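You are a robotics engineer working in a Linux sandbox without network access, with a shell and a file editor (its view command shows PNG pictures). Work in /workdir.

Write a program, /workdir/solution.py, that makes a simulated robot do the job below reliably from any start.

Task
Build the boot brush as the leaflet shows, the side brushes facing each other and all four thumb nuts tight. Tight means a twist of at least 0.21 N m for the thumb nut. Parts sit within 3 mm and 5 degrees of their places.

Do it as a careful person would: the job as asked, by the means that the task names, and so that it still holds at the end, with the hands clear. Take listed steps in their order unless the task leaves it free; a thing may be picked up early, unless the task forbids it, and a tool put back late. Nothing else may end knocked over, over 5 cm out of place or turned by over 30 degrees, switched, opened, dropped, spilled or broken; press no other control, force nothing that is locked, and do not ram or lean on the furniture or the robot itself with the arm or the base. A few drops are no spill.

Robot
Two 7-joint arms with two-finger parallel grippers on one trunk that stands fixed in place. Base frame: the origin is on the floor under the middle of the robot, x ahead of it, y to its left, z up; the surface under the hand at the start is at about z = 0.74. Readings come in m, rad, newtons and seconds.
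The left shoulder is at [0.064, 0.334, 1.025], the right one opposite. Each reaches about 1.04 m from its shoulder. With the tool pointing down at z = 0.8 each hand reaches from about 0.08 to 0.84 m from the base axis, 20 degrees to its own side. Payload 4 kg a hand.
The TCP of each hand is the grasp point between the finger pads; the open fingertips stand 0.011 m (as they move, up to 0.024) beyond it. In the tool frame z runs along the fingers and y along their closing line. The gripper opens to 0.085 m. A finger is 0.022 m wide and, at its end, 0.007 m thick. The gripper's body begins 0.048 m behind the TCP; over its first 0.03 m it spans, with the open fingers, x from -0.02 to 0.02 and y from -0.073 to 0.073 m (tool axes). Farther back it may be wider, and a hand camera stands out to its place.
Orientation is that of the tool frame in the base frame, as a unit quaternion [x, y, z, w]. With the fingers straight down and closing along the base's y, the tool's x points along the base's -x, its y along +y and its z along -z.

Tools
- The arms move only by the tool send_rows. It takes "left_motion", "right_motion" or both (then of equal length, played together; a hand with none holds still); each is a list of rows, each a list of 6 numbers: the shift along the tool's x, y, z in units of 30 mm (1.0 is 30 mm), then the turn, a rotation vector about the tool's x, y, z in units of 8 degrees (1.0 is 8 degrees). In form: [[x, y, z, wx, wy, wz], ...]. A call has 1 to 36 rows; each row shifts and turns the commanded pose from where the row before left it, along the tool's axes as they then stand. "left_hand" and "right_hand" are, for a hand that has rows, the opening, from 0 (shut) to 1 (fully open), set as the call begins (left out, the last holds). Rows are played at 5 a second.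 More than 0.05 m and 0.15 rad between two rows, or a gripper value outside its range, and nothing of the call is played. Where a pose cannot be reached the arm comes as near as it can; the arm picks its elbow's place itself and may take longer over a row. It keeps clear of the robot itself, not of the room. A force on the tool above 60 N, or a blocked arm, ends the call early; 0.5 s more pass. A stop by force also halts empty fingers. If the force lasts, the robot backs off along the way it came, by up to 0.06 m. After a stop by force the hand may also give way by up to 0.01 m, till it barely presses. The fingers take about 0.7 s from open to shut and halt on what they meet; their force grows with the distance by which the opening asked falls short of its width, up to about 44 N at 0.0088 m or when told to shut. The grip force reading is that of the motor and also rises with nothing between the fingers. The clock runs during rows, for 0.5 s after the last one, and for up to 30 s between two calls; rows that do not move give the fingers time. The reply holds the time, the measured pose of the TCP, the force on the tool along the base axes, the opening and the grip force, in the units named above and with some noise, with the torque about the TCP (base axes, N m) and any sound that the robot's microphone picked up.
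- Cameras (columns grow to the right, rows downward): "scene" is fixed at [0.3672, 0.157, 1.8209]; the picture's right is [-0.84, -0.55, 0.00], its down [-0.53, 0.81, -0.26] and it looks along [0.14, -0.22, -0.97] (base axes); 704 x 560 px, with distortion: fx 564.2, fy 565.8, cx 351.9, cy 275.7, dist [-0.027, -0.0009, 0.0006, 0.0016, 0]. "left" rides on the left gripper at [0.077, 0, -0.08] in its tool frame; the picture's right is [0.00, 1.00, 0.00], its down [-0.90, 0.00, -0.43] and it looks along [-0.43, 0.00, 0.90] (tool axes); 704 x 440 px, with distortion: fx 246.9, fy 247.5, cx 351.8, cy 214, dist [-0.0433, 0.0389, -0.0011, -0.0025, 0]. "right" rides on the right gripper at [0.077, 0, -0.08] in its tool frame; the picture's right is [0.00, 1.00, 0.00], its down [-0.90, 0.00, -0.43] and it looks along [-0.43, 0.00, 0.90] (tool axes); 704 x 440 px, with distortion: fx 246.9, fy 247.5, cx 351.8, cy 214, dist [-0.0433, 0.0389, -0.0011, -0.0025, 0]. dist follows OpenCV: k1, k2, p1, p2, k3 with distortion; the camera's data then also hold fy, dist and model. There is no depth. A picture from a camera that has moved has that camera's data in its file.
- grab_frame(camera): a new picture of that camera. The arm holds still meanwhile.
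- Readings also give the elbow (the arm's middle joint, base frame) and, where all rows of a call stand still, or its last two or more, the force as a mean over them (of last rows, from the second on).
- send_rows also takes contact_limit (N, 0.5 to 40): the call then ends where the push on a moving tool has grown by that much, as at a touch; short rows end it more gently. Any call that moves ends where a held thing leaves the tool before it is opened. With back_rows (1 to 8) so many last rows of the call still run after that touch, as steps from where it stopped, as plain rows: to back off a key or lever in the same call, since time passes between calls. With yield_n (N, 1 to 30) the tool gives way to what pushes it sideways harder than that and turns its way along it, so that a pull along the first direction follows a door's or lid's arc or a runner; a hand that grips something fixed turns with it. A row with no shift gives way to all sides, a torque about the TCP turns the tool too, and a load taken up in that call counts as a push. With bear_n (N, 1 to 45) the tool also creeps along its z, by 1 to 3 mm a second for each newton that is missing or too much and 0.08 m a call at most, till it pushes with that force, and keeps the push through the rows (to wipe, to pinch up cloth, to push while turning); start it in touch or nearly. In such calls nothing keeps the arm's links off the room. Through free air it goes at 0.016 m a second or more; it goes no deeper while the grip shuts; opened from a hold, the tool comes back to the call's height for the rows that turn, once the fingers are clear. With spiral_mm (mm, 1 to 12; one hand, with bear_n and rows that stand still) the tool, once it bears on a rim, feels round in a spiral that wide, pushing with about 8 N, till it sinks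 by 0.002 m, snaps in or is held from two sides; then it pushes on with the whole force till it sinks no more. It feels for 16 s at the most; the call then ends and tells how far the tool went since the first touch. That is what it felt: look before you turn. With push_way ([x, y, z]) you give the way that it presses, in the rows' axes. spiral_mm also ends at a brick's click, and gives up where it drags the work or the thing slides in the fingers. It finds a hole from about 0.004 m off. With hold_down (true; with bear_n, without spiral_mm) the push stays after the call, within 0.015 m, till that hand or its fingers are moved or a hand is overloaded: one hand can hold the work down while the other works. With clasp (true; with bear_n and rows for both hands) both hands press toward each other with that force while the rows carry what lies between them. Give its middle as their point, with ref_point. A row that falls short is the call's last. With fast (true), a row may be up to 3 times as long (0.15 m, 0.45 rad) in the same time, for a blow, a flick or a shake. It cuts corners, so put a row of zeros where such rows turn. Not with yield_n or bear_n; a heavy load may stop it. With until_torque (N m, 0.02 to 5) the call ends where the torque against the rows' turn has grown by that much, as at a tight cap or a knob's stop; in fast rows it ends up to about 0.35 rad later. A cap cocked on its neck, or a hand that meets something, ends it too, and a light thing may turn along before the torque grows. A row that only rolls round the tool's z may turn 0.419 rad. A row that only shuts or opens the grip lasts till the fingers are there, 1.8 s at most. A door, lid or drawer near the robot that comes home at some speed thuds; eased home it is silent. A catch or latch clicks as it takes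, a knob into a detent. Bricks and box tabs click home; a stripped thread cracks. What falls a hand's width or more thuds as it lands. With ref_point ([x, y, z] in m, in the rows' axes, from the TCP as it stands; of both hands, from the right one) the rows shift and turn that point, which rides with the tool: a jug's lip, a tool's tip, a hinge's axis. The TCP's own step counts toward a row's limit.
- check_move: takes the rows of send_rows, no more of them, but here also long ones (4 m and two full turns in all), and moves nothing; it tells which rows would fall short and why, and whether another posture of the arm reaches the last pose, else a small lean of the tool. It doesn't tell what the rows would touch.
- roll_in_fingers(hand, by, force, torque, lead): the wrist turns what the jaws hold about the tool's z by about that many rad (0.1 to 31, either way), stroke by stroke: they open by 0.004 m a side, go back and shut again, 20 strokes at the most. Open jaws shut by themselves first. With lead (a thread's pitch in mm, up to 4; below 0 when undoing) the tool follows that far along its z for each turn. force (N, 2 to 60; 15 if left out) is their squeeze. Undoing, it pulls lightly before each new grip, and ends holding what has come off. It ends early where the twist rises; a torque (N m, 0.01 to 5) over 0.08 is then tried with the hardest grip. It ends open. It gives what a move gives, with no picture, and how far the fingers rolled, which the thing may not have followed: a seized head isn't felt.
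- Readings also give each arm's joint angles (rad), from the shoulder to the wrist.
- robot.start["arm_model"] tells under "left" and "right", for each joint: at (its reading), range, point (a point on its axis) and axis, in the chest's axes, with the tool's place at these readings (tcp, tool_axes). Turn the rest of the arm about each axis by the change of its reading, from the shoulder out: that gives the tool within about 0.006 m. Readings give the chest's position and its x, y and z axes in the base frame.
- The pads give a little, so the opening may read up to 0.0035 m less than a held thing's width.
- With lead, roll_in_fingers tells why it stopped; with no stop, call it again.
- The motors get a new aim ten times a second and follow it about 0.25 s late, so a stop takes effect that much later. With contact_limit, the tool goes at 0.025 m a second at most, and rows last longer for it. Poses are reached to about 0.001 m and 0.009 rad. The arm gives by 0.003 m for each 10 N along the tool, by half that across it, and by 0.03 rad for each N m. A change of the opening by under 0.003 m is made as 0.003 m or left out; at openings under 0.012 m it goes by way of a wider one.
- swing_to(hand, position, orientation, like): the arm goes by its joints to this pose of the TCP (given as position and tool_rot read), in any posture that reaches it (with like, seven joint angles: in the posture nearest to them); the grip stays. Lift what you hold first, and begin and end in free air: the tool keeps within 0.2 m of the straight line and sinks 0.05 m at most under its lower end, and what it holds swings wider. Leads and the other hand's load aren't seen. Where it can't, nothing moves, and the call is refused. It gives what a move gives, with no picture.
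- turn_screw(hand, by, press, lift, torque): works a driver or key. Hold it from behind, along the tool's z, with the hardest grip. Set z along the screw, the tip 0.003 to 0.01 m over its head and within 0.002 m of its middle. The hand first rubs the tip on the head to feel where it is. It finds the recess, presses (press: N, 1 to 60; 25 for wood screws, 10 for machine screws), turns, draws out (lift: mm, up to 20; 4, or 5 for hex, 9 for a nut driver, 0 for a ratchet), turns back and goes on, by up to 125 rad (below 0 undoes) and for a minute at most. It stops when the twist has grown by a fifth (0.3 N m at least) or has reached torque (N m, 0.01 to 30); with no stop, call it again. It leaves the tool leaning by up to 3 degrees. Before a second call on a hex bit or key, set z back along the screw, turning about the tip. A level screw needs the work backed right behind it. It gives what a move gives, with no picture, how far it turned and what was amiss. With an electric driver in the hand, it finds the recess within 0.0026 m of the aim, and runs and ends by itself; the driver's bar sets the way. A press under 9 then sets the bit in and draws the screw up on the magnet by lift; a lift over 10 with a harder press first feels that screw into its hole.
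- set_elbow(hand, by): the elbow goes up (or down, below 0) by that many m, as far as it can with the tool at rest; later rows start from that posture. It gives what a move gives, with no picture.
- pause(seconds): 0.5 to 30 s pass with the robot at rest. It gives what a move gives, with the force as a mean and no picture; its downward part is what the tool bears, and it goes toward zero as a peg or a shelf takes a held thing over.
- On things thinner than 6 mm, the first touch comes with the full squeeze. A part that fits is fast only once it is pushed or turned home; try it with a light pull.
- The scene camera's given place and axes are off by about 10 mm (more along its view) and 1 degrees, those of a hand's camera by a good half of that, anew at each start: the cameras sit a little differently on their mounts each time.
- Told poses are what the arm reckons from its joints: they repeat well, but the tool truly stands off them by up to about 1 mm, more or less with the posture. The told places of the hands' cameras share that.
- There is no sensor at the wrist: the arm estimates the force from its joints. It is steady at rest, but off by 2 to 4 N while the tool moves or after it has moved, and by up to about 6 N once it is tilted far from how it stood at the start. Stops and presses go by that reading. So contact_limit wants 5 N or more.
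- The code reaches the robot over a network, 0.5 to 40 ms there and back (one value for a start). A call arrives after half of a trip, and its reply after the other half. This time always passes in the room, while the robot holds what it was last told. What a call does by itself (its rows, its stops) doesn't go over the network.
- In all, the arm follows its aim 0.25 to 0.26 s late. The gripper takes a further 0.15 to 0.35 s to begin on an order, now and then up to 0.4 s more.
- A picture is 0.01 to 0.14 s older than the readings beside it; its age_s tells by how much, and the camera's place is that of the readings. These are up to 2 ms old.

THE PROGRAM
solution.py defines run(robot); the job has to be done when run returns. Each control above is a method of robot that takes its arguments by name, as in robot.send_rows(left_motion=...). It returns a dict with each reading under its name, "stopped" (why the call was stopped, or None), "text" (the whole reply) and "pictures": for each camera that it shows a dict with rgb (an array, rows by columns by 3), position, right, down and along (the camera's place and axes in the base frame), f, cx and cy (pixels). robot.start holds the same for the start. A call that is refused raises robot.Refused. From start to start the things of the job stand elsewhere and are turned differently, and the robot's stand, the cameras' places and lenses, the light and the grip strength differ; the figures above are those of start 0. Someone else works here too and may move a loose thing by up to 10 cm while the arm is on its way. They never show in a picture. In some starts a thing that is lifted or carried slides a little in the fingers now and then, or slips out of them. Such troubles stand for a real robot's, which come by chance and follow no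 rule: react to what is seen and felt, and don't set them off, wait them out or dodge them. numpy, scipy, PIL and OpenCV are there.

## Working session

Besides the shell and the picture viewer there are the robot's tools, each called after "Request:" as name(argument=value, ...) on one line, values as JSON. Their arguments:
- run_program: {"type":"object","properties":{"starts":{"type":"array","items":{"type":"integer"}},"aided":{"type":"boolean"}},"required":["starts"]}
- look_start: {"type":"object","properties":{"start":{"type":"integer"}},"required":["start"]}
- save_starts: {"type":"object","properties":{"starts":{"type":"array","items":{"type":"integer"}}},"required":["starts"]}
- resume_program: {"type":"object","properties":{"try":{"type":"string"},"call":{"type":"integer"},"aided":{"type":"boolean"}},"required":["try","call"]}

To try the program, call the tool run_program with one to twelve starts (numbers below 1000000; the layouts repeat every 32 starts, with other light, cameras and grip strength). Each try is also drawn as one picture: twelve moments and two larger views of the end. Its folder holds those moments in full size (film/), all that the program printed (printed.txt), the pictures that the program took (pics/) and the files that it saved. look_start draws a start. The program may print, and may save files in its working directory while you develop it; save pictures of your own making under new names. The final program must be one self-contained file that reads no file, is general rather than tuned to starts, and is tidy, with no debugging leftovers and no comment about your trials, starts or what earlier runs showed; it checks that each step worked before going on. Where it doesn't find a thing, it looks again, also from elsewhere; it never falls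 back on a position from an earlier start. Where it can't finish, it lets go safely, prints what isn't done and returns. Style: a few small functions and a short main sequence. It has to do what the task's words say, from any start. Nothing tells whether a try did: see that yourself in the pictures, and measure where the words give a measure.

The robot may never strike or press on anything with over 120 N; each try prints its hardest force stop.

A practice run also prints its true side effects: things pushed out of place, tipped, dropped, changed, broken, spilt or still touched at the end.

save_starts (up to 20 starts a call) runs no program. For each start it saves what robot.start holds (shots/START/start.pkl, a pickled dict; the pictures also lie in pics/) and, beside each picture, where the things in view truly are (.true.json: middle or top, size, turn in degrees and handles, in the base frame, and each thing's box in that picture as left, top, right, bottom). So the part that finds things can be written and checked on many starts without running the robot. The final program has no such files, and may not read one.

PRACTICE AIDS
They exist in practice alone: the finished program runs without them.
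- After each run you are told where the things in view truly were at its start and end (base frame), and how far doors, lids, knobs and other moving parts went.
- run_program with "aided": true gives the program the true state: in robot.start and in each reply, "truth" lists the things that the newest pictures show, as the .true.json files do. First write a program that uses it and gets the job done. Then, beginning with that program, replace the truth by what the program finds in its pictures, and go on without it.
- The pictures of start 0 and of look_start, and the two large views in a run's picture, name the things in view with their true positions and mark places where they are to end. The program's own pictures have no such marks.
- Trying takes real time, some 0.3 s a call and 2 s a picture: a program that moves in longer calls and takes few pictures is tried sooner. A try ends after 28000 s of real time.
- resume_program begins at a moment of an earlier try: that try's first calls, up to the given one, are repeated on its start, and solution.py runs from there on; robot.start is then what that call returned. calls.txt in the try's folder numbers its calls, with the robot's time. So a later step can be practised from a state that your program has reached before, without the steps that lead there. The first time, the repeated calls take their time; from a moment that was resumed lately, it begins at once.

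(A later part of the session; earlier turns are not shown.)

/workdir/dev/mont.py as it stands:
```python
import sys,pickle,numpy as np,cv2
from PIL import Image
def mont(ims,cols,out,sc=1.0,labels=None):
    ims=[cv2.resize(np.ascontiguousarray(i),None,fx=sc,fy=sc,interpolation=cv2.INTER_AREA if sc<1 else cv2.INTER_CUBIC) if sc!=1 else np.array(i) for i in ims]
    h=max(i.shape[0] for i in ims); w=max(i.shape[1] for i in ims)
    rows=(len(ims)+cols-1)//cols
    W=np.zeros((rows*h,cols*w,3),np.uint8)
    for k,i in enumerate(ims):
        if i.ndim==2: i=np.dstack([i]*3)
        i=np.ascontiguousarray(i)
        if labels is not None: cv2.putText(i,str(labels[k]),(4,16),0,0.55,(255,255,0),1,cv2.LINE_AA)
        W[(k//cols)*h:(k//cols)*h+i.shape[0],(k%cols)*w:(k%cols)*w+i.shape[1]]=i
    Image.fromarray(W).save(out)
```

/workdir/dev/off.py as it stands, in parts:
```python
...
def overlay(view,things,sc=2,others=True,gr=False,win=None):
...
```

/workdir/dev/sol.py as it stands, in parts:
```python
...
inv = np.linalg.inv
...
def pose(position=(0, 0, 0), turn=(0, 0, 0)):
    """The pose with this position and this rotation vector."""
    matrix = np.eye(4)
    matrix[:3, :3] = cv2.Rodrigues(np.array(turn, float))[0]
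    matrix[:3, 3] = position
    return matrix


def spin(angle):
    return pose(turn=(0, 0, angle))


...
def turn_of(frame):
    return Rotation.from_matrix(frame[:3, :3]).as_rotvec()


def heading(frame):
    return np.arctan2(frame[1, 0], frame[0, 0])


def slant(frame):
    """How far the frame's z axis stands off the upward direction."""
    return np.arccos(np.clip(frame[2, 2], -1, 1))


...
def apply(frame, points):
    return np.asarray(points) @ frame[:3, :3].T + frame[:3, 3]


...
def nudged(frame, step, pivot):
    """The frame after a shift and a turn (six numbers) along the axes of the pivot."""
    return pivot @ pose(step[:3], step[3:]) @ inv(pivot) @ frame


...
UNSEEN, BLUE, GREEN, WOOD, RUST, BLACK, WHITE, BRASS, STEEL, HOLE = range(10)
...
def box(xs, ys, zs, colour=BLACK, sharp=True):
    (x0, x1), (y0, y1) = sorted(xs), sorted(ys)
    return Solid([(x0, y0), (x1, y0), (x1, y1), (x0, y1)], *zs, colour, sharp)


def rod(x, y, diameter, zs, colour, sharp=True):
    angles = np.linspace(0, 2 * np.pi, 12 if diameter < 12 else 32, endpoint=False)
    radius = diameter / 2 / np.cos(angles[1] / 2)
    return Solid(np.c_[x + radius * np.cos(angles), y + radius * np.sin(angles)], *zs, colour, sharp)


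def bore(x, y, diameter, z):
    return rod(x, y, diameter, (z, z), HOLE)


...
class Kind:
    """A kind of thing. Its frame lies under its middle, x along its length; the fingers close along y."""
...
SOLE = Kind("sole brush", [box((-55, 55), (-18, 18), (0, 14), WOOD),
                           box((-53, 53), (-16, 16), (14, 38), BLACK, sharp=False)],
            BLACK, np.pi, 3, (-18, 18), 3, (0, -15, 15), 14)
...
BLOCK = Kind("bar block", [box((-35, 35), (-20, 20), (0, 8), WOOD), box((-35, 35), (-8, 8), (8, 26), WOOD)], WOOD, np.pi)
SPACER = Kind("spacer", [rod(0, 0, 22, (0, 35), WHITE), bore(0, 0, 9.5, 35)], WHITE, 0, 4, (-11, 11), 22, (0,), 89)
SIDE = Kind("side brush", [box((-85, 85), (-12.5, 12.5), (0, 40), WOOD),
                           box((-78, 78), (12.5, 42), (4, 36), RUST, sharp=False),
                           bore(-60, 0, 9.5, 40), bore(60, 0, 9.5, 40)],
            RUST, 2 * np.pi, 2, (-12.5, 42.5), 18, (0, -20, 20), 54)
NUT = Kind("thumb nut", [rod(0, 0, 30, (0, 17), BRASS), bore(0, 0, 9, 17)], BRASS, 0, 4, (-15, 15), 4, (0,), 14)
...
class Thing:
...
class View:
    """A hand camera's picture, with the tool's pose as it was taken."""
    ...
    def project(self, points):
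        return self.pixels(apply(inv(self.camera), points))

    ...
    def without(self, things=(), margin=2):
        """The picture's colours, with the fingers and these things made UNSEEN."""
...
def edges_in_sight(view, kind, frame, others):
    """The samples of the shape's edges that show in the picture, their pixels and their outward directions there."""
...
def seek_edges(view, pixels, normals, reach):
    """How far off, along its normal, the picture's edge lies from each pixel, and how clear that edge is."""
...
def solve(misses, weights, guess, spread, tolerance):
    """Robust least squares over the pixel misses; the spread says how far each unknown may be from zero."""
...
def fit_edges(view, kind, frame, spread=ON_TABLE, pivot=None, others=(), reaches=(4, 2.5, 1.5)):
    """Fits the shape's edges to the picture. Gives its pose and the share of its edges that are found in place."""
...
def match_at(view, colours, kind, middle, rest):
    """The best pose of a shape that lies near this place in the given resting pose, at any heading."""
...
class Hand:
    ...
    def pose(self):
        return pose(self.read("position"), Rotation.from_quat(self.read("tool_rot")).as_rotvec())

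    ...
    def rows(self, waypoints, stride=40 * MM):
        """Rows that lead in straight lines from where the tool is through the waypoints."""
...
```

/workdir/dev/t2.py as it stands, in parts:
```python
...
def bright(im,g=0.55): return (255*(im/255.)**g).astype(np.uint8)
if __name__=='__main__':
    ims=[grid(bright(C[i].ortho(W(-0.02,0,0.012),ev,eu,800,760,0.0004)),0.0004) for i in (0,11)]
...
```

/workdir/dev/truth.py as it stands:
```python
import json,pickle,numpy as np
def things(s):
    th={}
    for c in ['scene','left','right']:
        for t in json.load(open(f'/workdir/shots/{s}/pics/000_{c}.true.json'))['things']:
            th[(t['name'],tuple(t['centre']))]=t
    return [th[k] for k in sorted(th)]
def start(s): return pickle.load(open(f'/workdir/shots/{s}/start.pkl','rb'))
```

Request:
run_program(starts=[0], aided=true)

```text
start 0: the program ran to its end; ended at 176 s after 72 calls; force stops 0; side effects: none; picture: runs/009_start0/film.png
truly, at the start (base frame, m): boot brush base middle [0.501, -0.104, 0.79], turned -89.0 degrees; sole brush middle [0.426, 0.264, 0.759], turned -88.0 degrees; sole brush middle [0.708, 0.025, 0.759], turned -165.0 degrees; sole brush middle [0.64, 0.133, 0.759], turned -108.0 degrees; mud bar middle [0.741, 0.193, 0.771], turned -111.0 degrees; side brush middle [0.496, 0.093, 0.76], turned -90.0 degrees; side brush middle [0.662, -0.306, 0.76], turned -89.0 degrees; post spacer middle [0.544, -0.424, 0.757], turned 162.0 degrees; post spacer middle [0.435, -0.346, 0.757], turned -158.0 degrees; post spacer middle [0.489, -0.369, 0.757], turned 11.0 degrees; post spacer middle [0.618, -0.495, 0.757], turned 11.0 degrees; thumb nut middle [0.646, -0.438, 0.748], turned 176.0 degrees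; thumb nut middle [0.787, -0.433, 0.748], turned -120.0 degrees; thumb nut middle [0.701, -0.514, 0.748], turned -31.0 degrees; thumb nut middle [0.419, -0.438, 0.748], turned 122.0 degrees
truly, at the end (base frame, m): boot brush base middle [0.501, -0.104, 0.79], turned -89.0 degrees; sole brush middle [0.426, 0.264, 0.759], turned -88.0 degrees; sole brush middle [0.708, 0.025, 0.759], turned -165.0 degrees; sole brush middle [0.64, 0.133, 0.759], turned -108.0 degrees; mud bar middle [0.741, 0.193, 0.771], turned -111.0 degrees; side brush middle [0.496, 0.093, 0.76], turned -90.0 degrees; side brush middle [0.662, -0.306, 0.76], turned -89.0 degrees; post spacer middle [0.544, -0.424, 0.757], turned 162.0 degrees; post spacer middle [0.435, -0.346, 0.757], turned -158.0 degrees; post spacer middle [0.489, -0.369, 0.757], turned 11.0 degrees; post spacer middle [0.618, -0.495, 0.757], turned 11.0 degrees; thumb nut middle [0.716, -0.461, 0.748], turned 177.0 degrees; thumb nut middle [0.787, -0.433, 0.748], turned -120.0 degrees; thumb nut middle [0.701, -0.514, 0.748], turned -31.0 degrees; thumb nut middle [0.419, -0.438, 0.748], turned 122.0 degrees
.49 -103.91  739.05] h0.43 s0.26
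[ 519.79 -107.13  739.1 ] h0.40 s0.55
[ 519.76 -108.26  739.22] h0.60 s0.52
[ 517.22 -102.8   737.67] h0.40 s0.25
[ 522.2  -102.2   739.58] h0.53 s0.24
mount [-1.51 -2.09 -2.19] [ 0.07  0.24 -0.74] [ 519.53 -103.6   739.88] h1.19 s0.00 0.49816631650246024
left go [741. 193. 825.] err [-1.65  1.18 -0.2 ] [-0.27 -0.21 -0.06] q [ 0.396  1.215  0.815  0.618 -0.757  1.48  -1.26 ] post [ 0.7   1.38 -1.5 ] elb [0.428  0.1839 1.1672] None t 123.0
left go [741. 193. 825.] err [-0.24 -0.16  0.3 ] [ 0.21 -0.25  0.22] q [ 0.353  1.192  0.628  0.606 -0.579  1.449  0.194] post [0.7  1.39 0.  ] elb [0.43   0.2008 1.1769] None t 127.1
left go [741. 193. 825.] err [-0.42 -0.15 -0.5 ] [ 0.24 -0.1  -0.09] q [ 0.314  1.169  0.461  0.614 -0.426  1.412  1.644] post [0.7  1.37 1.5 ] elb [0.431  0.215  1.1869] None t 131.2
left go [741. 193. 825.] err [0.19 0.05 0.4 ] [ 0.33  0.16 -0.2 ] q [ 0.269  1.161  0.288  0.611 -0.274  1.395  2.794] post [0.7  1.38 2.7 ] elb [0.4338 0.233  1.1911] None t 134.7
left go [426. 264. 810.] err [ 1.99 -0.3  -0.7 ] [0.   0.   0.28] q [ 0.97   0.873  1.264  2.107 -1.033  1.014 -0.45 ] post [ 0.38  0.54 -1.49] elb [0.253  0.0669 1.291 ] None t 143.4
left go [426. 264. 810.] err [-0.1   0.02  0.1 ] [ 0.21 -0.25  0.  ] q [ 0.791  0.665  0.883  2.096 -0.768  0.747  0.771] post [ 0.38  0.55 -0.01] elb [0.2508 0.148  1.3529] None t 147.5
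left go [426. 264. 810.] err [ 0.55 -0.46  0.2 ] [0.25 0.07 0.01] q [ 0.529  0.553  0.483  2.094 -0.456  0.592  1.955] post [0.38 0.53 1.5 ] elb [0.256  0.2228 1.3813] None t 151.6
left go [426. 264. 810.] err [ 0.26  0.59 -0.1 ] [-0.26  0.2   0.03] q [ 0.225  0.524  0.066  2.077 -0.058  0.548  2.759] post [0.38 0.55 2.7 ] elb [0.2671 0.288  1.3891] None t 155.1
left go [496.  93. 815.] err [ 0.22 -0.02 -0.2 ] [-0.09 -0.31 -0.22] q [ 1.058  0.895  0.983  1.67  -0.846  1.058 -0.803] post [ 0.51  0.79 -1.49] elb [0.2301 0.0451 1.2841] None t 162.6
left go [496.  93. 815.] err [ 0.3 -0.5 -0.1] [ 0.11 -0.03  0.08] q [ 0.881  0.771  0.63   1.66  -0.553  0.895  0.469] post [ 0.51  0.79 -0.  ] elb [0.254  0.1061 1.3239] None t 166.6
left go [496.  93. 815.] err [-0.28  0.35  0.3 ] [0.1  0.06 0.28] q [ 0.66   0.71   0.262  1.655 -0.239  0.806  1.71 ] post [0.51 0.79 1.51] elb [0.281  0.1659 1.343 ] None t 170.7
left go [ 420.  450. 1050.] err [-0.82  0.88  0.1 ] [-0.    0.11 -0.11] q [ 0.375  0.216  0.871  1.672 -0.171  1.33   0.499] post [0.5  1.31 0.3 ] elb [0.1508 0.302  1.435 ] None t 176.2
```

```bash
cd /workdir; cat runs/009_start0/printed.txt | cut -c1-220 | head -48
```

```text
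left go [ 420.  450. 1050.] err [0.3  0.11 0.4 ] [ 0.   -0.11  0.12] q [ 0.232  0.201  0.684  1.662 -0.129  1.326  0.454] post [0.51 1.32 0.3 ] elb [0.1469 0.316  1.436 ] None t 7.2
right go [ 502.   -104.26  910.  ] err [-0.37  0.23 -0.7 ] [-0.   -0.    0.06] q [-0.127  0.867 -1.15   1.511  0.808  1.295  1.857] post [0.53 1.04 2.5 ] elb [ 0.3731 -0.3789  1.3009] None t 9.9
right go [ 502.   -104.26  910.  ] err [-0.15  0.92  0.3 ] [-0.   -0.   -0.04] q [ 0.014  0.707 -0.784  1.517  0.529  1.141  0.569] post [0.53 1.04 1.  ] elb [ 0.3299 -0.3331  1.3478] None t 13.6
right go [ 502.   -104.26  910.  ] err [-0.9  -0.04  0.4 ] [ 0.11 -0.    0.26] q [ 0.218  0.606 -0.407  1.532  0.26   1.058 -0.721] post [ 0.53  1.03 -0.5 ] elb [ 0.293  -0.284   1.3719] None t 17.3
right go [ 502.   -104.26  910.  ] err [ 0.16 -0.39  0.5 ] [-0.    0.    0.05] q [ 0.456  0.567 -0.023  1.539  0.014  1.033 -2.009] post [ 0.53  1.03 -2.  ] elb [ 0.2661 -0.235   1.38  ] None t 21.0
right go [ 430.77 -140.67  910.  ] err [ 0.06  0.04 -0.36] [-0.16  0.22 -0.29] q [ 0.457  0.215 -0.017  2.25   0.03   0.246 -2.023] post [ 0.33  0.25 -2.01] elb [ 0.142  -0.295   1.4359] None t 23.1
right go [ 430.77 -140.67  910.  ] err [ 0.3   0.72 -0.63] [0.18 0.35 0.09] q [-0.019  0.262 -0.574  2.243  0.593  0.276 -0.576] post [0.33 0.23 0.03] elb [ 0.166  -0.339   1.4319] None t 27.4
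right go [ 430.77 -140.67  910.  ] err [ 0.01  0.3  -0.32] [ 0.08  0.21 -0.17] q [-0.38   0.426 -1.094  2.224  1.075  0.483  0.963] post [0.33 0.24 2.02] elb [ 0.2129 -0.401   1.4101] None t 31.6
[ 510.01 -112.98  738.3 ] h0.93 s0.75
[510.73 -93.86 738.92] h0.98 s0.64
[529.6  -92.62 739.65] h1.01 s1.30
[ 531.83 -111.19  739.19] h1.00 s1.13
None
[524.09 -89.72 743.29] h1.17 s0.99
None
mount [9.02 5.31 0.71] [-0.79  0.37  0.19] [ 520.38 -103.35  741.4 ] h0.97 s0.00 0.5445458509661254
right go [ 662. -306.  815.] err [ 0.61  0.87 -1.1 ] [0.15 0.17 0.03] q [-0.005  0.906 -0.089  1.201  0.087  1.037 -1.557] post [ 0.61  1.03 -1.5 ] elb [ 0.3911 -0.337   1.285 ] None t 44.1
right go [ 662. -306.  815.] err [-0.11  0.3   0.  ] [-0.34 -0.24  0.  ] q [-0.154  0.955 -0.414  1.18   0.387  1.086 -0.244] post [ 0.61  1.05 -0.01] elb [ 0.3971 -0.3881  1.2701] None t 48.2
right go [ 662. -306.  815.] err [0.2  0.09 0.5 ] [0.   0.16 0.02] q [-0.29   1.038 -0.747  1.176  0.688  1.171  1.082] post [0.61 1.04 1.5 ] elb [ 0.4029 -0.4398  1.2422] None t 52.3
right go [ 662. -306.  815.] err [-0.18  0.08  0.1 ] [-0.34  0.07  0.31] q [-0.36   1.11  -0.955  1.175  0.873  1.255  2.183] post [0.61 1.04 2.7 ] elb [ 0.4081 -0.469   1.2161] None t 55.8
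right go [ 646. -438.  790.] err [ 1.03 -0.49  0.3 ] [-0.35 -0.08 -0.22] q [-0.361  0.969 -0.374  1.227  0.37   1.012 -0.237] post [ 0.6   0.97 -0.  ] elb [ 0.3813 -0.4579  1.265 ] None t 61.9
right go [ 646. -438.  790.] err [-0.36 -0.19 -0.1 ] [-0.27  0.21  0.26] q [-0.541  1.073 -0.785  1.229  0.754  1.127  1.527] post [0.6  0.96 2.  ] elb [ 0.372  -0.5251  1.2291] None t 66.8
right go [ 544. -424.  800.] err [-0.   0.   0.2] [-0.1   0.12 -0.2 ] q [-0.415  0.761 -0.358  1.66   0.353  0.782 -0.291] post [0.5  0.74 0.  ] elb [ 0.3221 -0.4518  1.331 ] None t 71.5
right go [ 544. -424.  800.] err [ 0.41 -0.83  0.4 ] [ 0.02 -0.16 -0.2 ] q [-0.672  0.904 -0.824  1.653  0.791  0.949  1.361] post [0.5  0.74 2.  ] elb [ 0.3119 -0.5401  1.2879] None t 76.2
right go [ 420. -450. 1050.] err [ 1.01  0.28 -1.5 ] [ 0.11 -0.12  0.48] q [-0.829  0.237 -0.637  1.62   0.143  1.333  0.143] post [0.51 1.32 0.29] elb [ 0.1199 -0.405   1.4351] None t 81.5
left go [ 502.   -104.26  910.  ] err [-0.41 -0.08  0.  ] [ 0.    0.   -0.17] q [ 0.691  0.864 -0.201  0.979  0.159  1.312  2.412] post [0.65 1.3  2.5 ] elb [0.31   0.1312 1.299 ] None t 87.6
left go [ 502.   -104.26  910.  ] err [ 0.17 -0.85 -0.2 ] [-0.02 -0.16  0.23] q [ 0.829  0.853  0.127  0.981 -0.094  1.314  1.059] post [0.65 1.31 1.  ] elb [0.2791 0.099  1.3009] None t 91.3
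left go [ 502.   -104.26  910.  ] err [-0.64  0.32  0.2 ] [-0.24 -0.08  0.03] q [ 0.963  0.869  0.45   1.004 -0.353  1.337 -0.297] post [ 0.65  1.3  -0.5 ] elb [0.2491 0.0681 1.294 ] None t 95.0
left go [ 502.   -104.26  910.  ] err [ 0.32  0.41 -0.2 ] [-0.09 -0.07  0.05] q [ 1.091  0.929  0.787  1.009 -0.613  1.41  -1.66 ] post [ 0.65  1.3  -2.  ] elb [0.2229 0.032  1.273 ] None t 98.7
left go [444.94 -48.2  910.  ] err [-0.37 -0.45 -0.01] [-0.12  0.34 -0.13] q [ 1.431  0.581  0.958  1.908 -0.979  0.621 -1.14 ] post [ 0.44  0.38 -2.03] elb [0.1009 0.098  1.374 ] None t 100.8
left go [444.94 -48.2  910.  ] err [ 0.14  0.73 -0.71] [-0.12  0.12  0.15] q [ 1.098  0.457  0.449  1.897 -0.529  0.433  0.487] post [0.44 0.38 0.01] elb [0.151  0.1649 1.4013] None t 105.1
left go [444.94 -48.2  910.  ] err [ 0.01  0.46 -0.31] [-0.29  0.06 -0.19] q [ 0.719  0.443 -0.075  1.878  0.093  0.389  1.916] post [0.44 0.39 1.99] elb [0.199  0.215  1.4049] None t 109.4
[ 523.3  -103.48  739.05] h0.34 s0.40
[ 519.58 -100.43  738.98] h0.39 s0.32
[ 516.49 -103.91  739.05] h0.43 s0.26
[ 519.79 -107.13  739.1 ] h0.40 s0.55
[ 519.76 -108.26  739.22] h0.60 s0.52
[ 517.22 -102.8   737.67] h0.40 s0.25
[ 522.2  -102.2   739.58] h0.53 s0.24
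mount [-1.51 -2.09 -2.19] [ 0.07  0.24 -0.74] [ 519.53 -103.6   739.88] h1.19 s0.00 0.49816631650246024
left go [741. 193. 825.] err [-1.65  1.18 -0.2 ] [-0.27 -0.21 -0.06] q [ 0.396  1.215  0.815  0.618 -0.757  1.48  -1.26 ] post [ 0.7   1.38 -1.5 ] elb [0.428  0.1839 1.1672] None t 123.0
left go [741. 193. 825.] err [-0.24 -0.16  0.3 ] [ 0.21 -0.25  0.22] q [ 0.353  1.192  0.628  0.606 -0.579  1.449  0.194] post [0.7  1.39 0.  ] elb [0.43   0.2008 1.1769] None t 127.1
left go [741. 193. 825.] err [-0.42 -0.15 -0.5 ] [ 0.24 -0.1  -0.09] q [ 0.314  1.169  0.461  0.614 -0.426  1.412  1.644] post [0.7  1.37 1.5 ] elb [0.431  0.215  1.1869] None t 131.2
left go [741. 193. 825.] err [0.19 0.05 0.4 ] [ 0.33  0.16 -0.2 ] q [ 0.269  1.161  0.288  0.611 -0.274  1.395  2.794] post [0.7  1.38 2.7 ] elb [0.4338 0.233  1.1911] None t 134.7
left go [426. 264. 810.] err [ 1.99 -0.3  -0.7 ] [0.   0.   0.28] q [ 0.97   0.873  1.264  2.107 -1.033  1.014 -0.45 ] post [ 0.38  0.54 -1.49] elb [0.253  0.0669 1.291 ] None t 143.4
left go [426. 264. 810.] err [-0.1   0.02  0.1 ] [ 0.21 -0.25  0.  ] q [ 0.791  0.665  0.883  2.096 -0.768  0.747  0.771] post [ 0.38  0.55 -0.01] elb [0.2508 0.148  1.3529] None t 147.5
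left go [426. 264. 810.] err [ 0.55 -0.46  0.2 ] [0.25 0.07 0.01] q [ 0.529  0.553  0.483  2.094 -0.456  0.592  1.955] post [0.38 0.53 1.5 ] elb [0.256  0.2228 1.3813] None t 151.6
left go [426. 264. 810.] err [ 0.26  0.59 -0.1 ] [-0.26  0.2   0.03] q [ 0.225  0.524  0.066  2.077 -0.058  0.548  2.759] post [0.38 0.55 2.7 ] elb [0.2671 0.288  1.3891] None t 155.1
```

```bash
cd /workdir; cat >> dev/off.py <<'E'
class FakeHand(Hand):
    def __init__(s,e,mount=None):
        s.side=e['side']; s.reading=e['reading']; s.mount=e['mount'] if mount is None else mount; s.sign=1 if s.side=='left' else -1
        s.shoulder=np.array([0.064,0.334*s.sign,1.025])
def load(run):
    import glob
    d=glob.glob(f'/workdir/runs/{int(run):03d}_*')[0] if str(run).isdigit() else run
    L=pickle.load(open(d+'/views.pkl','rb')); V=[]
    return L
def mkview(e,mount=None):
    pic=dict(e['picture']); pic['rgb']=cv2.imdecode(np.frombuffer(e['png'],np.uint8),1)
    v=View(FakeHand(e,mount),pic); v.e=e; return v
def mm(x): return np.round(np.asarray(x) * 1000, 2)
def show(T): return f"{mm(T[:3,3])} h{np.degrees(heading(T)):.2f} s{np.degrees(slant(T)):.2f}"
def delta(A, B):
    D = inv(A) @ B
    return f"{mm(D[:3,3])} {np.round(np.degrees(turn_of(D)),2)}"
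E
cd dev; python3 - <<'E'
from off import *
L=load(9)
for i,e in enumerate(L): print(i,e['side'],e['where'],e['note'])
mont([mkview(L[i]).rgb.astype(np.uint8) for i in (1,2,3,4,5,6,7,8)],2,'/workdir/pics/a.png',0.8)
E
```

```text
0 left <genexpr><run<<module><_run_code {}
1 right <genexpr><run<<module><_run_code {}
2 right look<calibrate<run<<module> {}
3 right look<calibrate<run<<module> {}
4 right look<calibrate<run<<module> {}
5 right look<calibrate<run<<module> {}
6 right look<calibrate<run<<module> {}
7 right look<calibrate<run<<module> {}
8 right look<calibrate<run<<module> {}
9 right look<closeups<run<<module> {'n': 'side'}
10 right look<closeups<run<<module> {'n': 'side'}
11 right look<closeups<run<<module> {'n': 'side'}
12 right look<closeups<run<<module> {'n': 'side'}
13 right look<closeups<run<<module> {'n': 'nut'}
14 right look<closeups<run<<module> {'n': 'nut'}
15 right look<closeups<run<<module> {'n': 'spacer'}
16 right look<closeups<run<<module> {'n': 'spacer'}
17 left look<calibrate<run<<module> {'n': 'spacer'}
18 left look<calibrate<run<<module> {'n': 'spacer'}
19 left look<calibrate<run<<module> {'n': 'spacer'}
20 left look<calibrate<run<<module> {'n': 'spacer'}
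21 left look<calibrate<run<<module> {'n': 'spacer'}
22 left look<calibrate<run<<module> {'n': 'spacer'}
23 left look<calibrate<run<<module> {'n': 'spacer'}
24 left look<closeups<run<<module> {'n': 'bar'}
25 left look<closeups<run<<module> {'n': 'bar'}
26 left look<closeups<run<<module> {'n': 'bar'}
27 left look<closeups<run<<module> {'n': 'bar'}
28 left look<closeups<run<<module> {'n': 'sole'}
29 left look<closeups<run<<module> {'n': 'sole'}
30 left look<closeups<run<<module> {'n': 'sole'}
31 left look<closeups<run<<module> {'n': 'sole'}
32 left look<closeups<run<<module> {'n': 'side'}
33 left look<closeups<run<<module> {'n': 'side'}
34 left look<closeups<run<<module> {'n': 'side'}
```

View /workdir/pics/a.png

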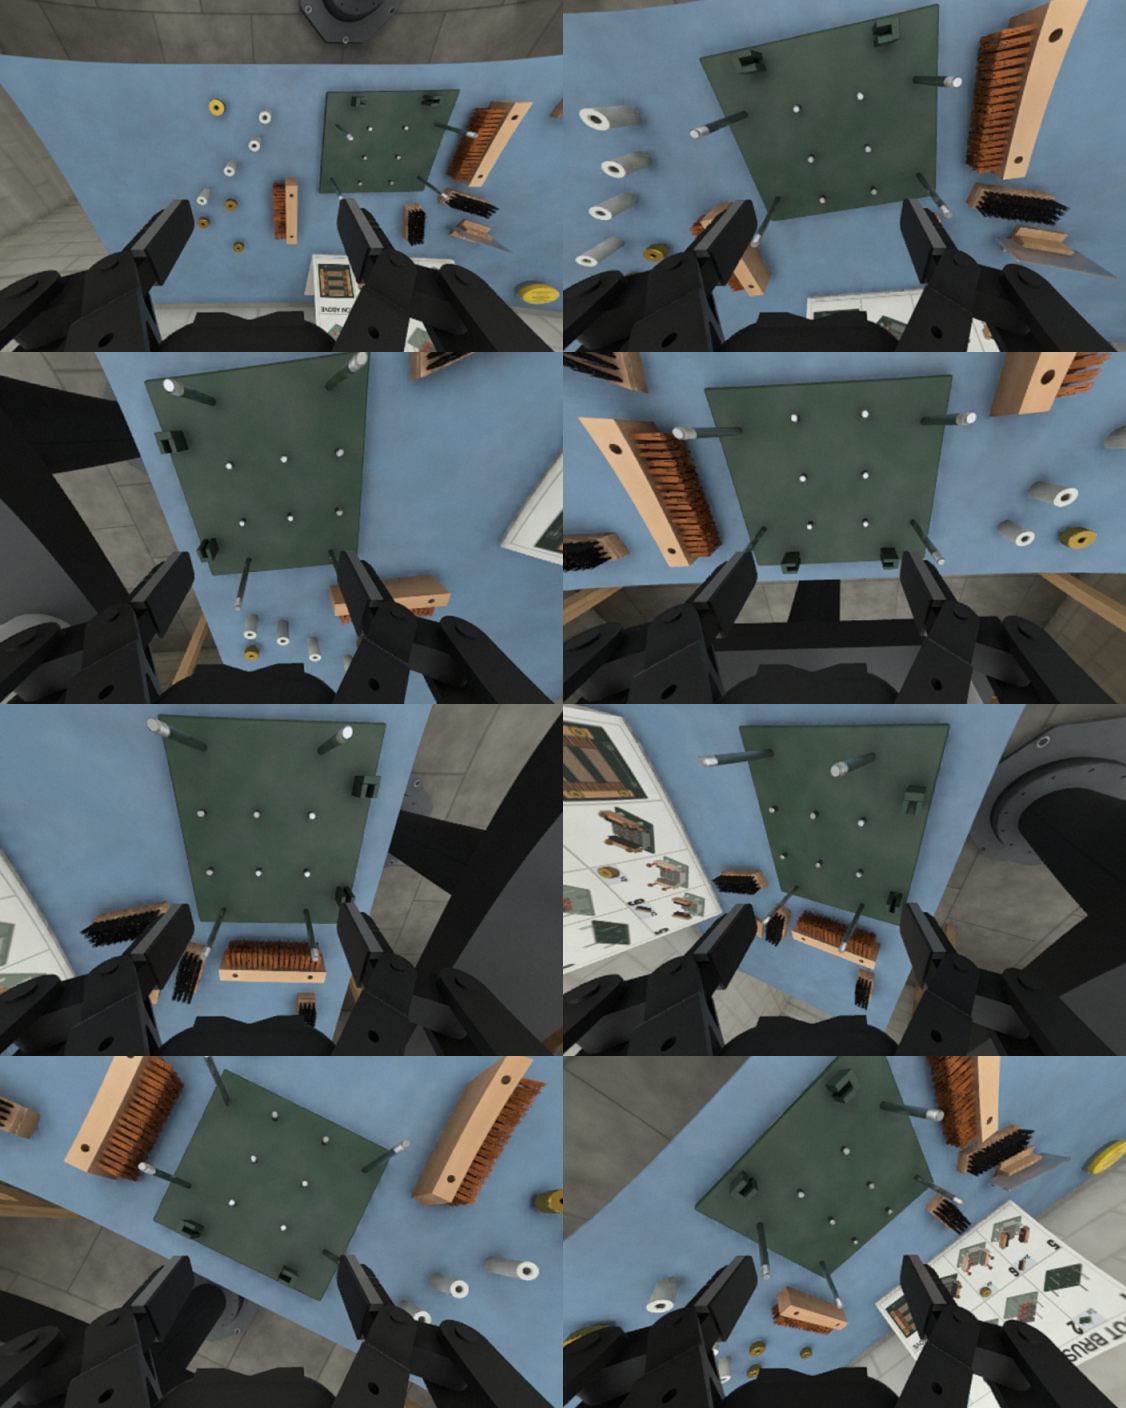

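```bash
cd /workdir/dev; python3 - <<'E'
from off import *
L=load(9)
ims=[]
for i,kind,c in [(9,SIDE,(0.662,-0.306)),(10,SIDE,(0.662,-0.306)),(28,SOLE,(0.426,0.264)),(29,SOLE,(0.426,0.264)),(24,BLOCK,(0.741,0.193)),(25,BLOCK,(0.741,0.193))]:
    v=mkview(L[i]); col=v.without()
    f=match_at(v,col,kind,np.array(c),pose((0,0,0.74))); f,q=fit_edges(v,kind,f); print(i,show(f),q)
    ims.append(overlay(v,[Thing(kind,f)],2,win=(v.project([apply(f,kind.middle)])[0],(340,230))))
mont(ims,2,'/workdir/pics/a.png')
E
```

```text
9 [ 663.19 -291.32  740.  ] h-178.38 s0.00 0.5633802816901409
10 [ 662.07 -291.63  740.  ] h-178.81 s0.00 0.4690265486725664
28 [426.28 263.37 740.  ] h91.80 s0.00 0.9772727272727273
29 [425.81 263.63 740.  ] h91.79 s0.00 0.8064516129032258
24 [738.06 196.91 740.  ] h68.05 s0.00 0.2
25 [746.72 189.01 740.  ] h71.77 s0.00 0.2553191489361702
```

View /workdir/pics/a.png

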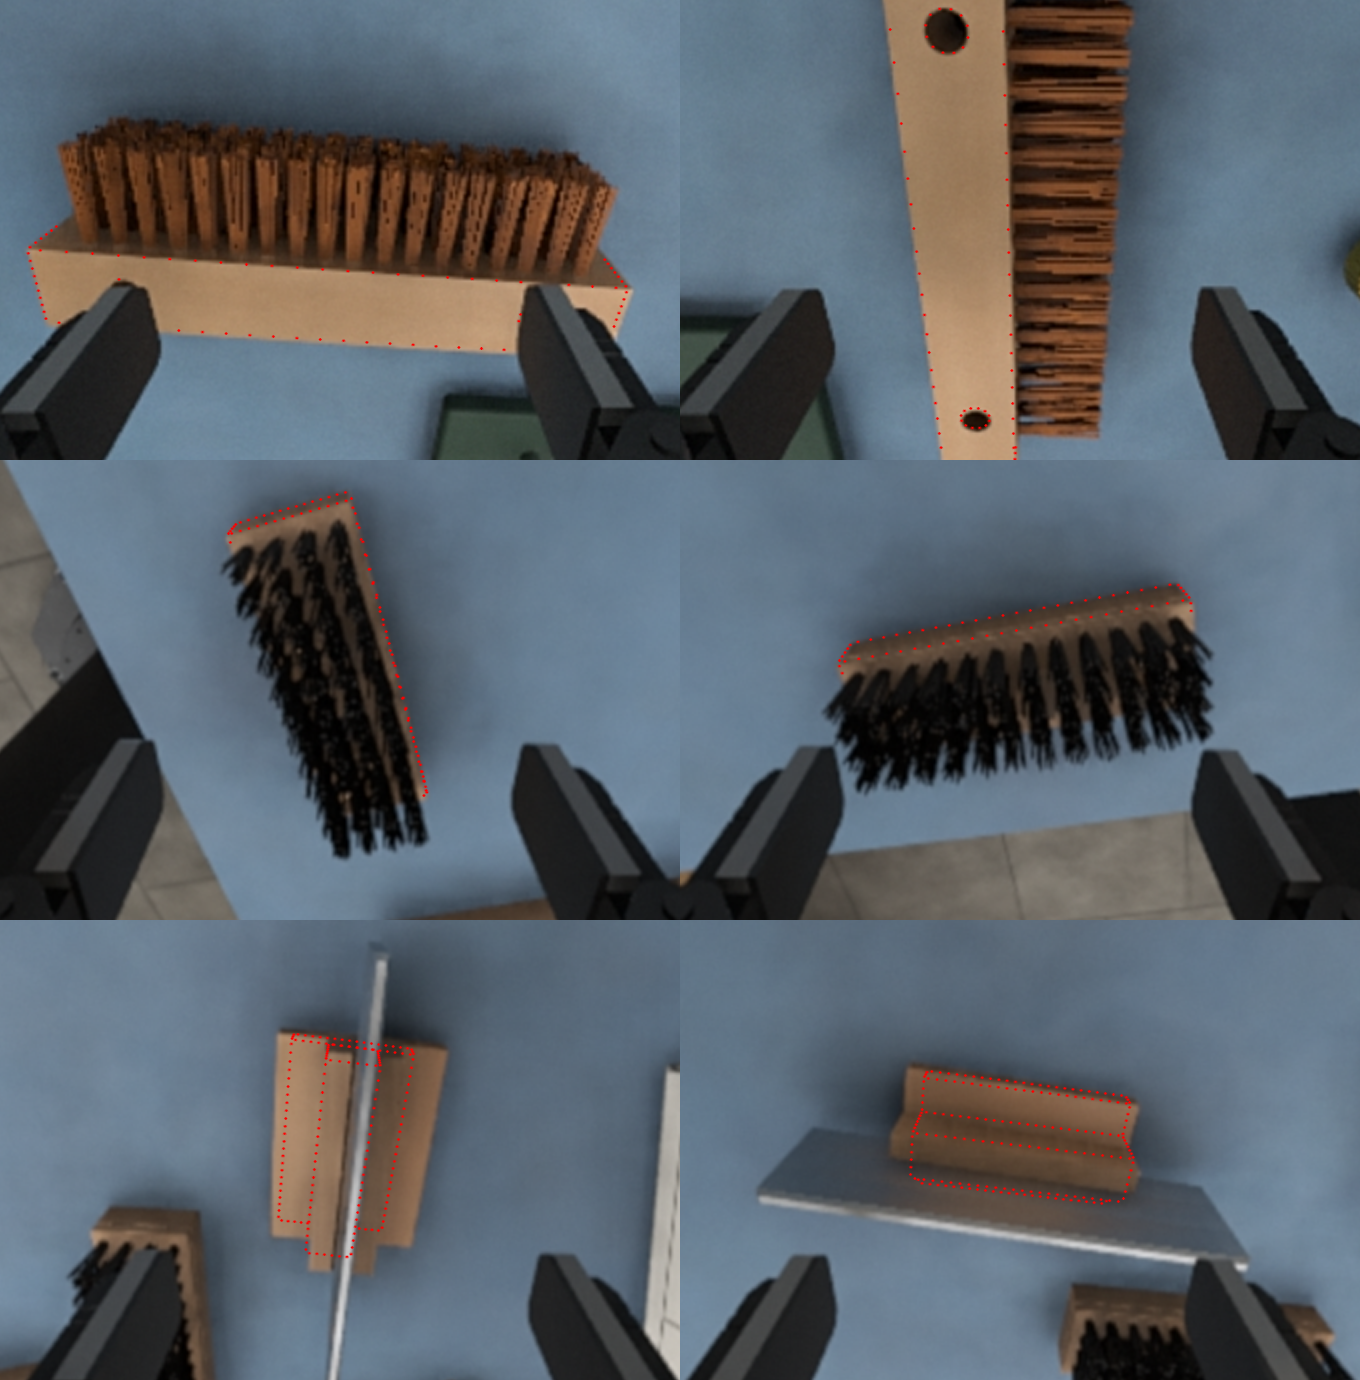

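```bash
cd /workdir/dev; cat > t8.py <<'E'
from off import *
L=load(9)
def fitdims(make,d0,views,f0,sig,others=lambda d,f:[]):
    d=np.array(d0,float); fs=[f0.copy() for v in views]
    for reach in (8,5,3,2,1.5,1.5):
        k=make(d); rows=[];rhs=[];ws=[]
        n=len(d)+4*len(views)
        for vi,v in enumerate(views):
            fs[vi],q=fit_edges(v,k,fs[vi],np.array([.003,.003,.0005,0,0,.05]),reaches=(reach,),others=others(d,fs[vi]))
            e,px,nr=edges_in_sight(v,k,fs[vi],others(d,fs[vi]))
            idx=[np.flatnonzero((abs(k.edges-x).sum(1)<1e-12))[0] for x in e]
            off,w=seek_edges(v,px,nr,reach); J=np.zeros((len(e),n))
            for j in range(len(d)):
                k2=make(d+0.01*np.eye(len(d))[j])
                if len(k2.edges)!=len(k.edges): k2=make(d-0.01*np.eye(len(d))[j]); s=-1
                else: s=1
                J[:,j]=((v.project(apply(fs[vi],k2.edges[idx,:3]))-px)*nr).sum(1)/0.01*s
            for j,st in enumerate([(1e-5,0,0,0,0,0),(0,1e-5,0,0,0,0),(0,0,1e-5,0,0,0),(0,0,0,0,0,1e-4)]):
                J[:,len(d)+4*vi+j]=((v.project(apply(nudged(fs[vi],np.array(st),fs[vi]),e[:,:3]))-px)*nr).sum(1)/0.01
            rows.append(J);rhs.append(off);ws.append(w/(1+(off/(0.6*reach))**2))
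        J=np.vstack(rows);r=np.concatenate(rhs);w=np.concatenate(ws)
        pr=np.r_[1/np.array(sig,float)**2,np.tile([.1,.1,100,.1],len(views))]
        x=np.linalg.solve((J.T*w)@J+np.diag(pr),(J.T*w)@r); d+=x[:len(d)]
        for vi in range(len(views)):
            s=x[len(d)+4*vi:][:4]; fs[vi]=nudged(fs[vi],np.array([s[0]*1e-3,s[1]*1e-3,s[2]*1e-3,0,0,s[3]*1e-2]),fs[vi])
    print(np.round(d,2),'med',np.median(abs(r))); [print('  ',show(f)) for f in fs]
    return make(d),fs
if __name__=='__main__':
    ims=[]
    mk=lambda d:Kind('s',[box((-d[0],d[0]),(-d[1],d[1]),(0,d[2]),WOOD),box((-78,78),(13,42),(4,36),RUST,sharp=False),bore(-d[3],d[5],d[4],d[2]),bore(d[3],d[5],d[4],d[2])],RUST,2*np.pi)
    V=[mkview(L[i]) for i in (32,33,34)]
    k,fs=fitdims(mk,(85.2,12.7,40,60,9.5,0),V,pose((.496,.1075,.74))@spin(np.pi),(3,3,.01,3,3,3)); ims+=[overlay(v,[Thing(k,f)],2,win=(v.project([apply(f,k.middle)])[0],(340,230))) for v,f in zip(V[:2],fs)]
    V=[mkview(L[i]) for i in (9,10,11,12)]
    k,fs=fitdims(mk,(85.2,12.7,40,60,9.5,0),V,pose((.662,-.2915,.74))@spin(np.radians(181)),(3,3,.01,3,3,3))
    mk=lambda d:Kind('s',[box((-d[0],d[0]),(-d[1],d[1]),(0,d[2]),WOOD),box((-53,53),(-16,16),(14,38),BLACK,sharp=False)],RUST,2*np.pi)
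    V=[mkview(L[i]) for i in (28,29,30,31)]
    k,fs=fitdims(mk,(55.2,18.2,14.1),V,pose((.426,.2635,.74))@spin(np.radians(92)),(3,3,3))
    mk=lambda d:Kind('s',[box((-d[0],d[0]),(-d[1],d[1]),(0,d[2]),WOOD),box((-d[0],d[0]),(-d[3],d[3]),(d[2],d[4]),WOOD),box((-d[5],d[5]),(-d[6],d[6]),(8,d[7]),STEEL)],RUST,2*np.pi)
    V=[mkview(L[i]) for i in (24,25,26,27)]
    k,fs=fitdims(mk,(40.2,28.2,8.1,11.1,26.2,70.2,2.1,54),V,pose((.741,.193,.74))@spin(np.radians(69)),(3,3,3,3,3,3,3,3)); ims+=[overlay(v,[Thing(k,f)],2,win=(v.project([apply(f,k.middle)])[0],(340,230))) for v,f in zip(V,fs)]
    mont(ims,2,'/workdir/pics/a.png')
    for col,dims,idx,c in ((WHITE,(22,35,9.5),(15,16),(.544,-.424)),(BRASS,(30,17,9),(13,14),(.716,-.461))):
        mk=lambda d:Kind('s',[rod(0,0,d[0],(0,d[1]),col),bore(0,0,d[2],d[1])],col,0)
        fitdims(mk,dims,[mkview(L[i]) for i in idx],pose((*c,.74)),(3,3,3))
E
python3 t8.py
```

```text
[84.82 13.02 40.   60.05  9.08 -0.03] med 0.12857083423190702
   [496.24 106.98 739.75] h179.72 s0.00
   [496.27 107.11 739.89] h179.64 s0.00
   [496.38 107.07 739.73] h179.70 s0.00
[84.97 12.98 40.   60.12  9.29  0.  ] med 0.14343548071476248
   [ 662.3  -291.58  741.25] h-178.47 s0.00
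   [ 661.97 -291.83  741.1 ] h-178.60 s0.00
   [ 662.12 -291.82  741.01] h-178.57 s0.00
   [ 661.88 -291.71  740.71] h-178.62 s0.00
[54.95 17.71 15.38] med 0.2833387210336902
   [422.95 260.6  739.44] h92.03 s0.00
   [426.12 263.61 739.52] h91.78 s0.00
   [426.68 263.61 739.86] h91.26 s0.00
   [426.54 263.52 739.57] h91.88 s0.00
[41.97 29.25  0.15 12.26 19.44 73.98  1.17 48.93] med 0.23562582553129055
   [739.93 189.08 739.1 ] h69.56 s0.00
   [737.2  193.78 739.03] h69.57 s0.00
   [741.55 197.34 738.95] h69.48 s0.00
   [745.1  193.99 739.4 ] h69.69 s0.00
[21.99 34.74  8.53] med 0.2919706269459381
   [ 544.71 -424.56  739.55] h0.71 s0.00
   [ 545.15 -425.24  739.97] h0.56 s0.00
[30.41 10.91 10.05] med 0.3416159147485861
   [ 712.47 -459.12  740.02] h-0.02 s0.00
   [ 721.19 -466.43  739.86] h-0.12 s0.00
```

View /workdir/pics/a.png

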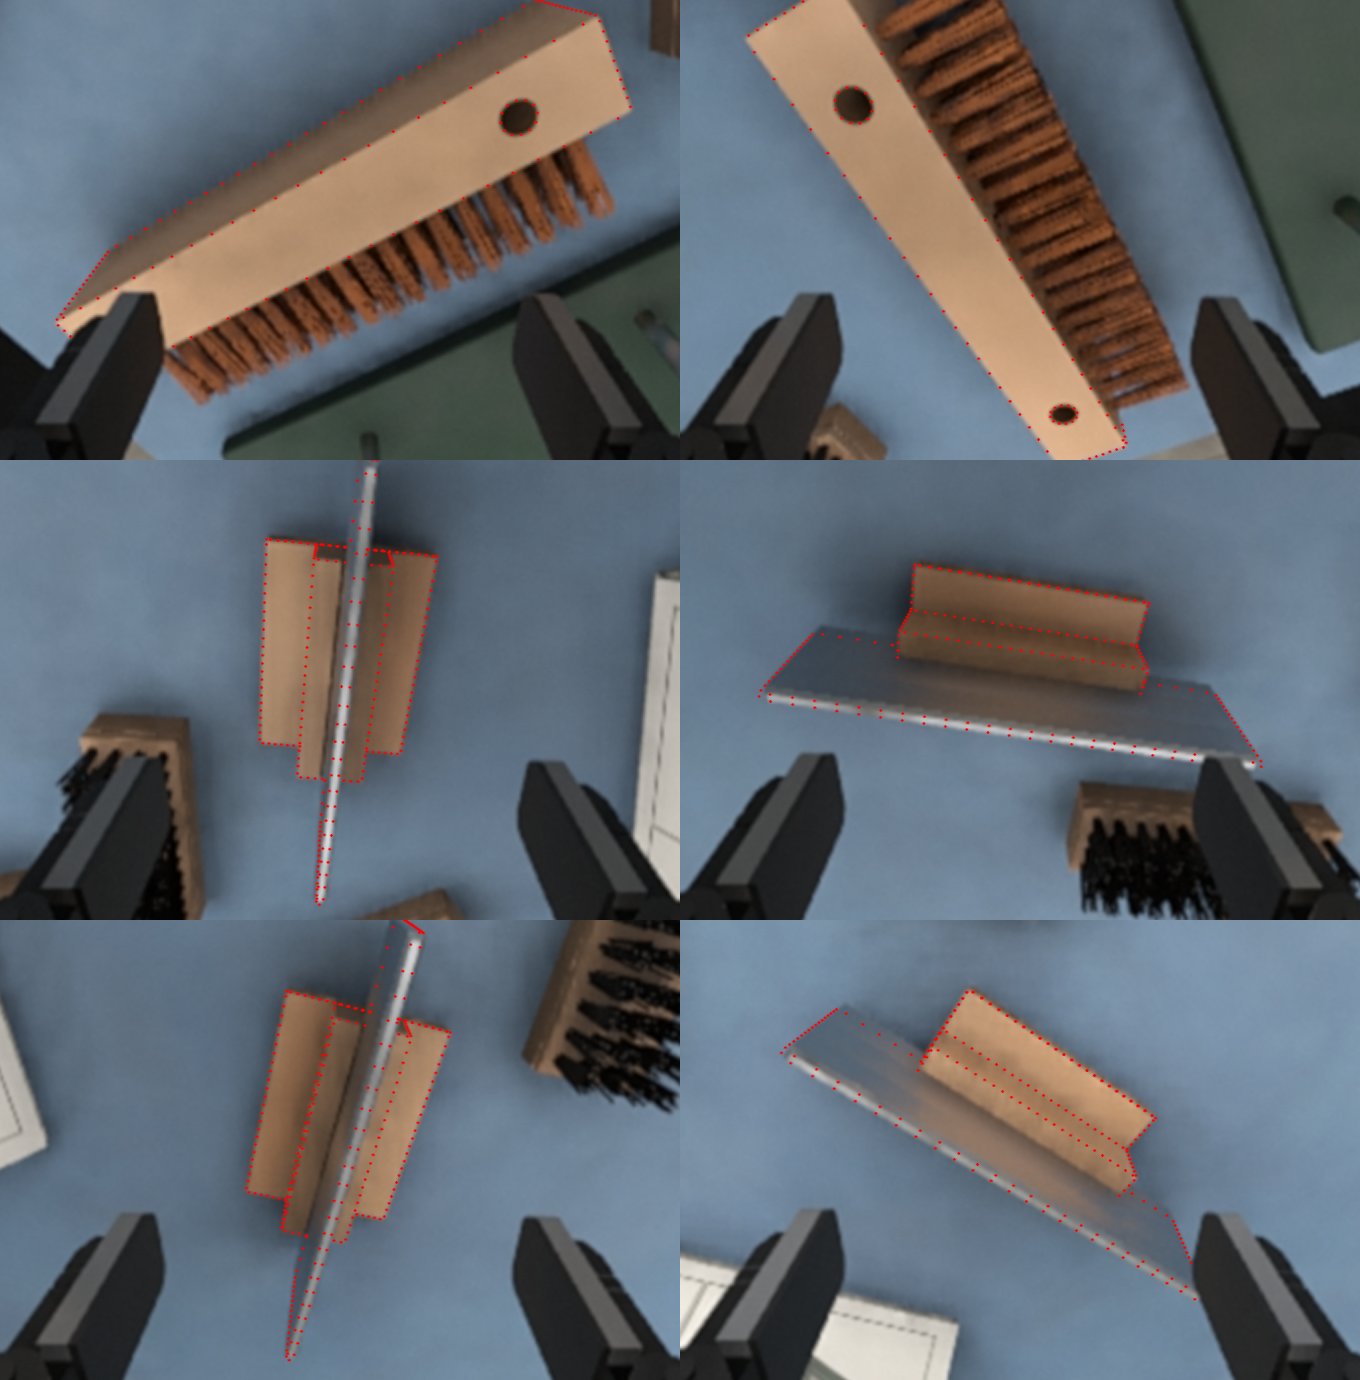

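```bash
cd /workdir/dev; sed -i 's/def fitdims(make,d0,views,f0,sig,others=lambda d,f:\[\]):/def fitdims(make,d0,views,f0,sig,others=lambda d,f:[],shared=False):/; s/^            fs\[vi\],q=fit_edges/            if not shared: fs[vi],q=fit_edges/; s/^        x=np.linalg.solve((J.T\*w)@J+np.diag(pr),(J.T\*w)@r)/        C=np.zeros((n,n)); C[len(d):,len(d):]=np.kron(np.eye(len(views))-1\/len(views),np.eye(4))*300*shared\n        x=np.linalg.solve((J.T*w)@J+np.diag(pr)+C,(J.T*w)@r)/' t8.py
cat > t9.py <<'E'
from t8 import *
ims=[]
mk=lambda d:Kind('s',[box((-d[0],d[0]),(-d[1],d[1]),(0,d[2]),WOOD),box((-d[0],d[0]),(-d[3],d[3]),(d[2],d[4]),WOOD),box((-d[5],d[5]),(-d[6],d[6]),(8,d[7]),STEEL)],RUST,2*np.pi)
V=[mkview(L[i]) for i in (24,25,26,27)]
k,fs=fitdims(mk,(40.2,28.2,8.1,11.1,26.2,70.2,2.1,54),V,pose((.741,.1935,.7398))@spin(np.radians(69.5)),(3,3,3,3,3,3,3,3),shared=True)
mk=lambda d:Kind('s',[box((-d[0],d[0]),(-d[1],d[1]),(0,d[2]),WOOD),box((-53,53),(-16,16),(14,38),BLACK,sharp=False)],RUST,2*np.pi)
V=[mkview(L[i]) for i in (28,29,30,31)]
k,fs=fitdims(mk,(55.2,18.2,14.1),V,pose((.4264,.2636,.7397))@spin(np.radians(91.8)),(3,3,3),shared=True); ims+=[overlay(v,[Thing(k,f)],3,win=(v.project([apply(f,k.middle)])[0],(340,230))) for v,f in zip(V[1:3],fs[1:3])]
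for i,c,k in ((13,(.716,-.461),NUT),(14,(.716,-.461),NUT),(15,(.545,-.4245),SPACER),(16,(.545,-.4245),SPACER)):
    v=mkview(L[i]); f=pose((*c,.741)); ims.append(overlay(v,[Thing(k,f)],5,win=(v.project([apply(f,k.middle)])[0],(340,230))))
mont(ims,2,'/workdir/pics/a.png',.8)
E
python3 t9.py
```

```text
[39.94 27.8   7.14 11.7  25.55 70.42  1.12 53.63] med 0.2661612960641261
   [740.98 192.87 740.06] h69.64 s0.00
   [741.13 193.06 739.98] h69.55 s0.00
   [741.17 193.39 740.05] h69.51 s0.00
   [741.3  192.93 740.09] h69.65 s0.00
[55.01 17.13 14.99] med 0.4913681120786545
   [425.23 263.41 739.69] h91.44 s0.00
   [426.42 263.53 739.52] h91.54 s0.00
   [426.06 263.62 739.67] h91.55 s0.00
   [425.85 263.57 739.65] h91.54 s0.00
```

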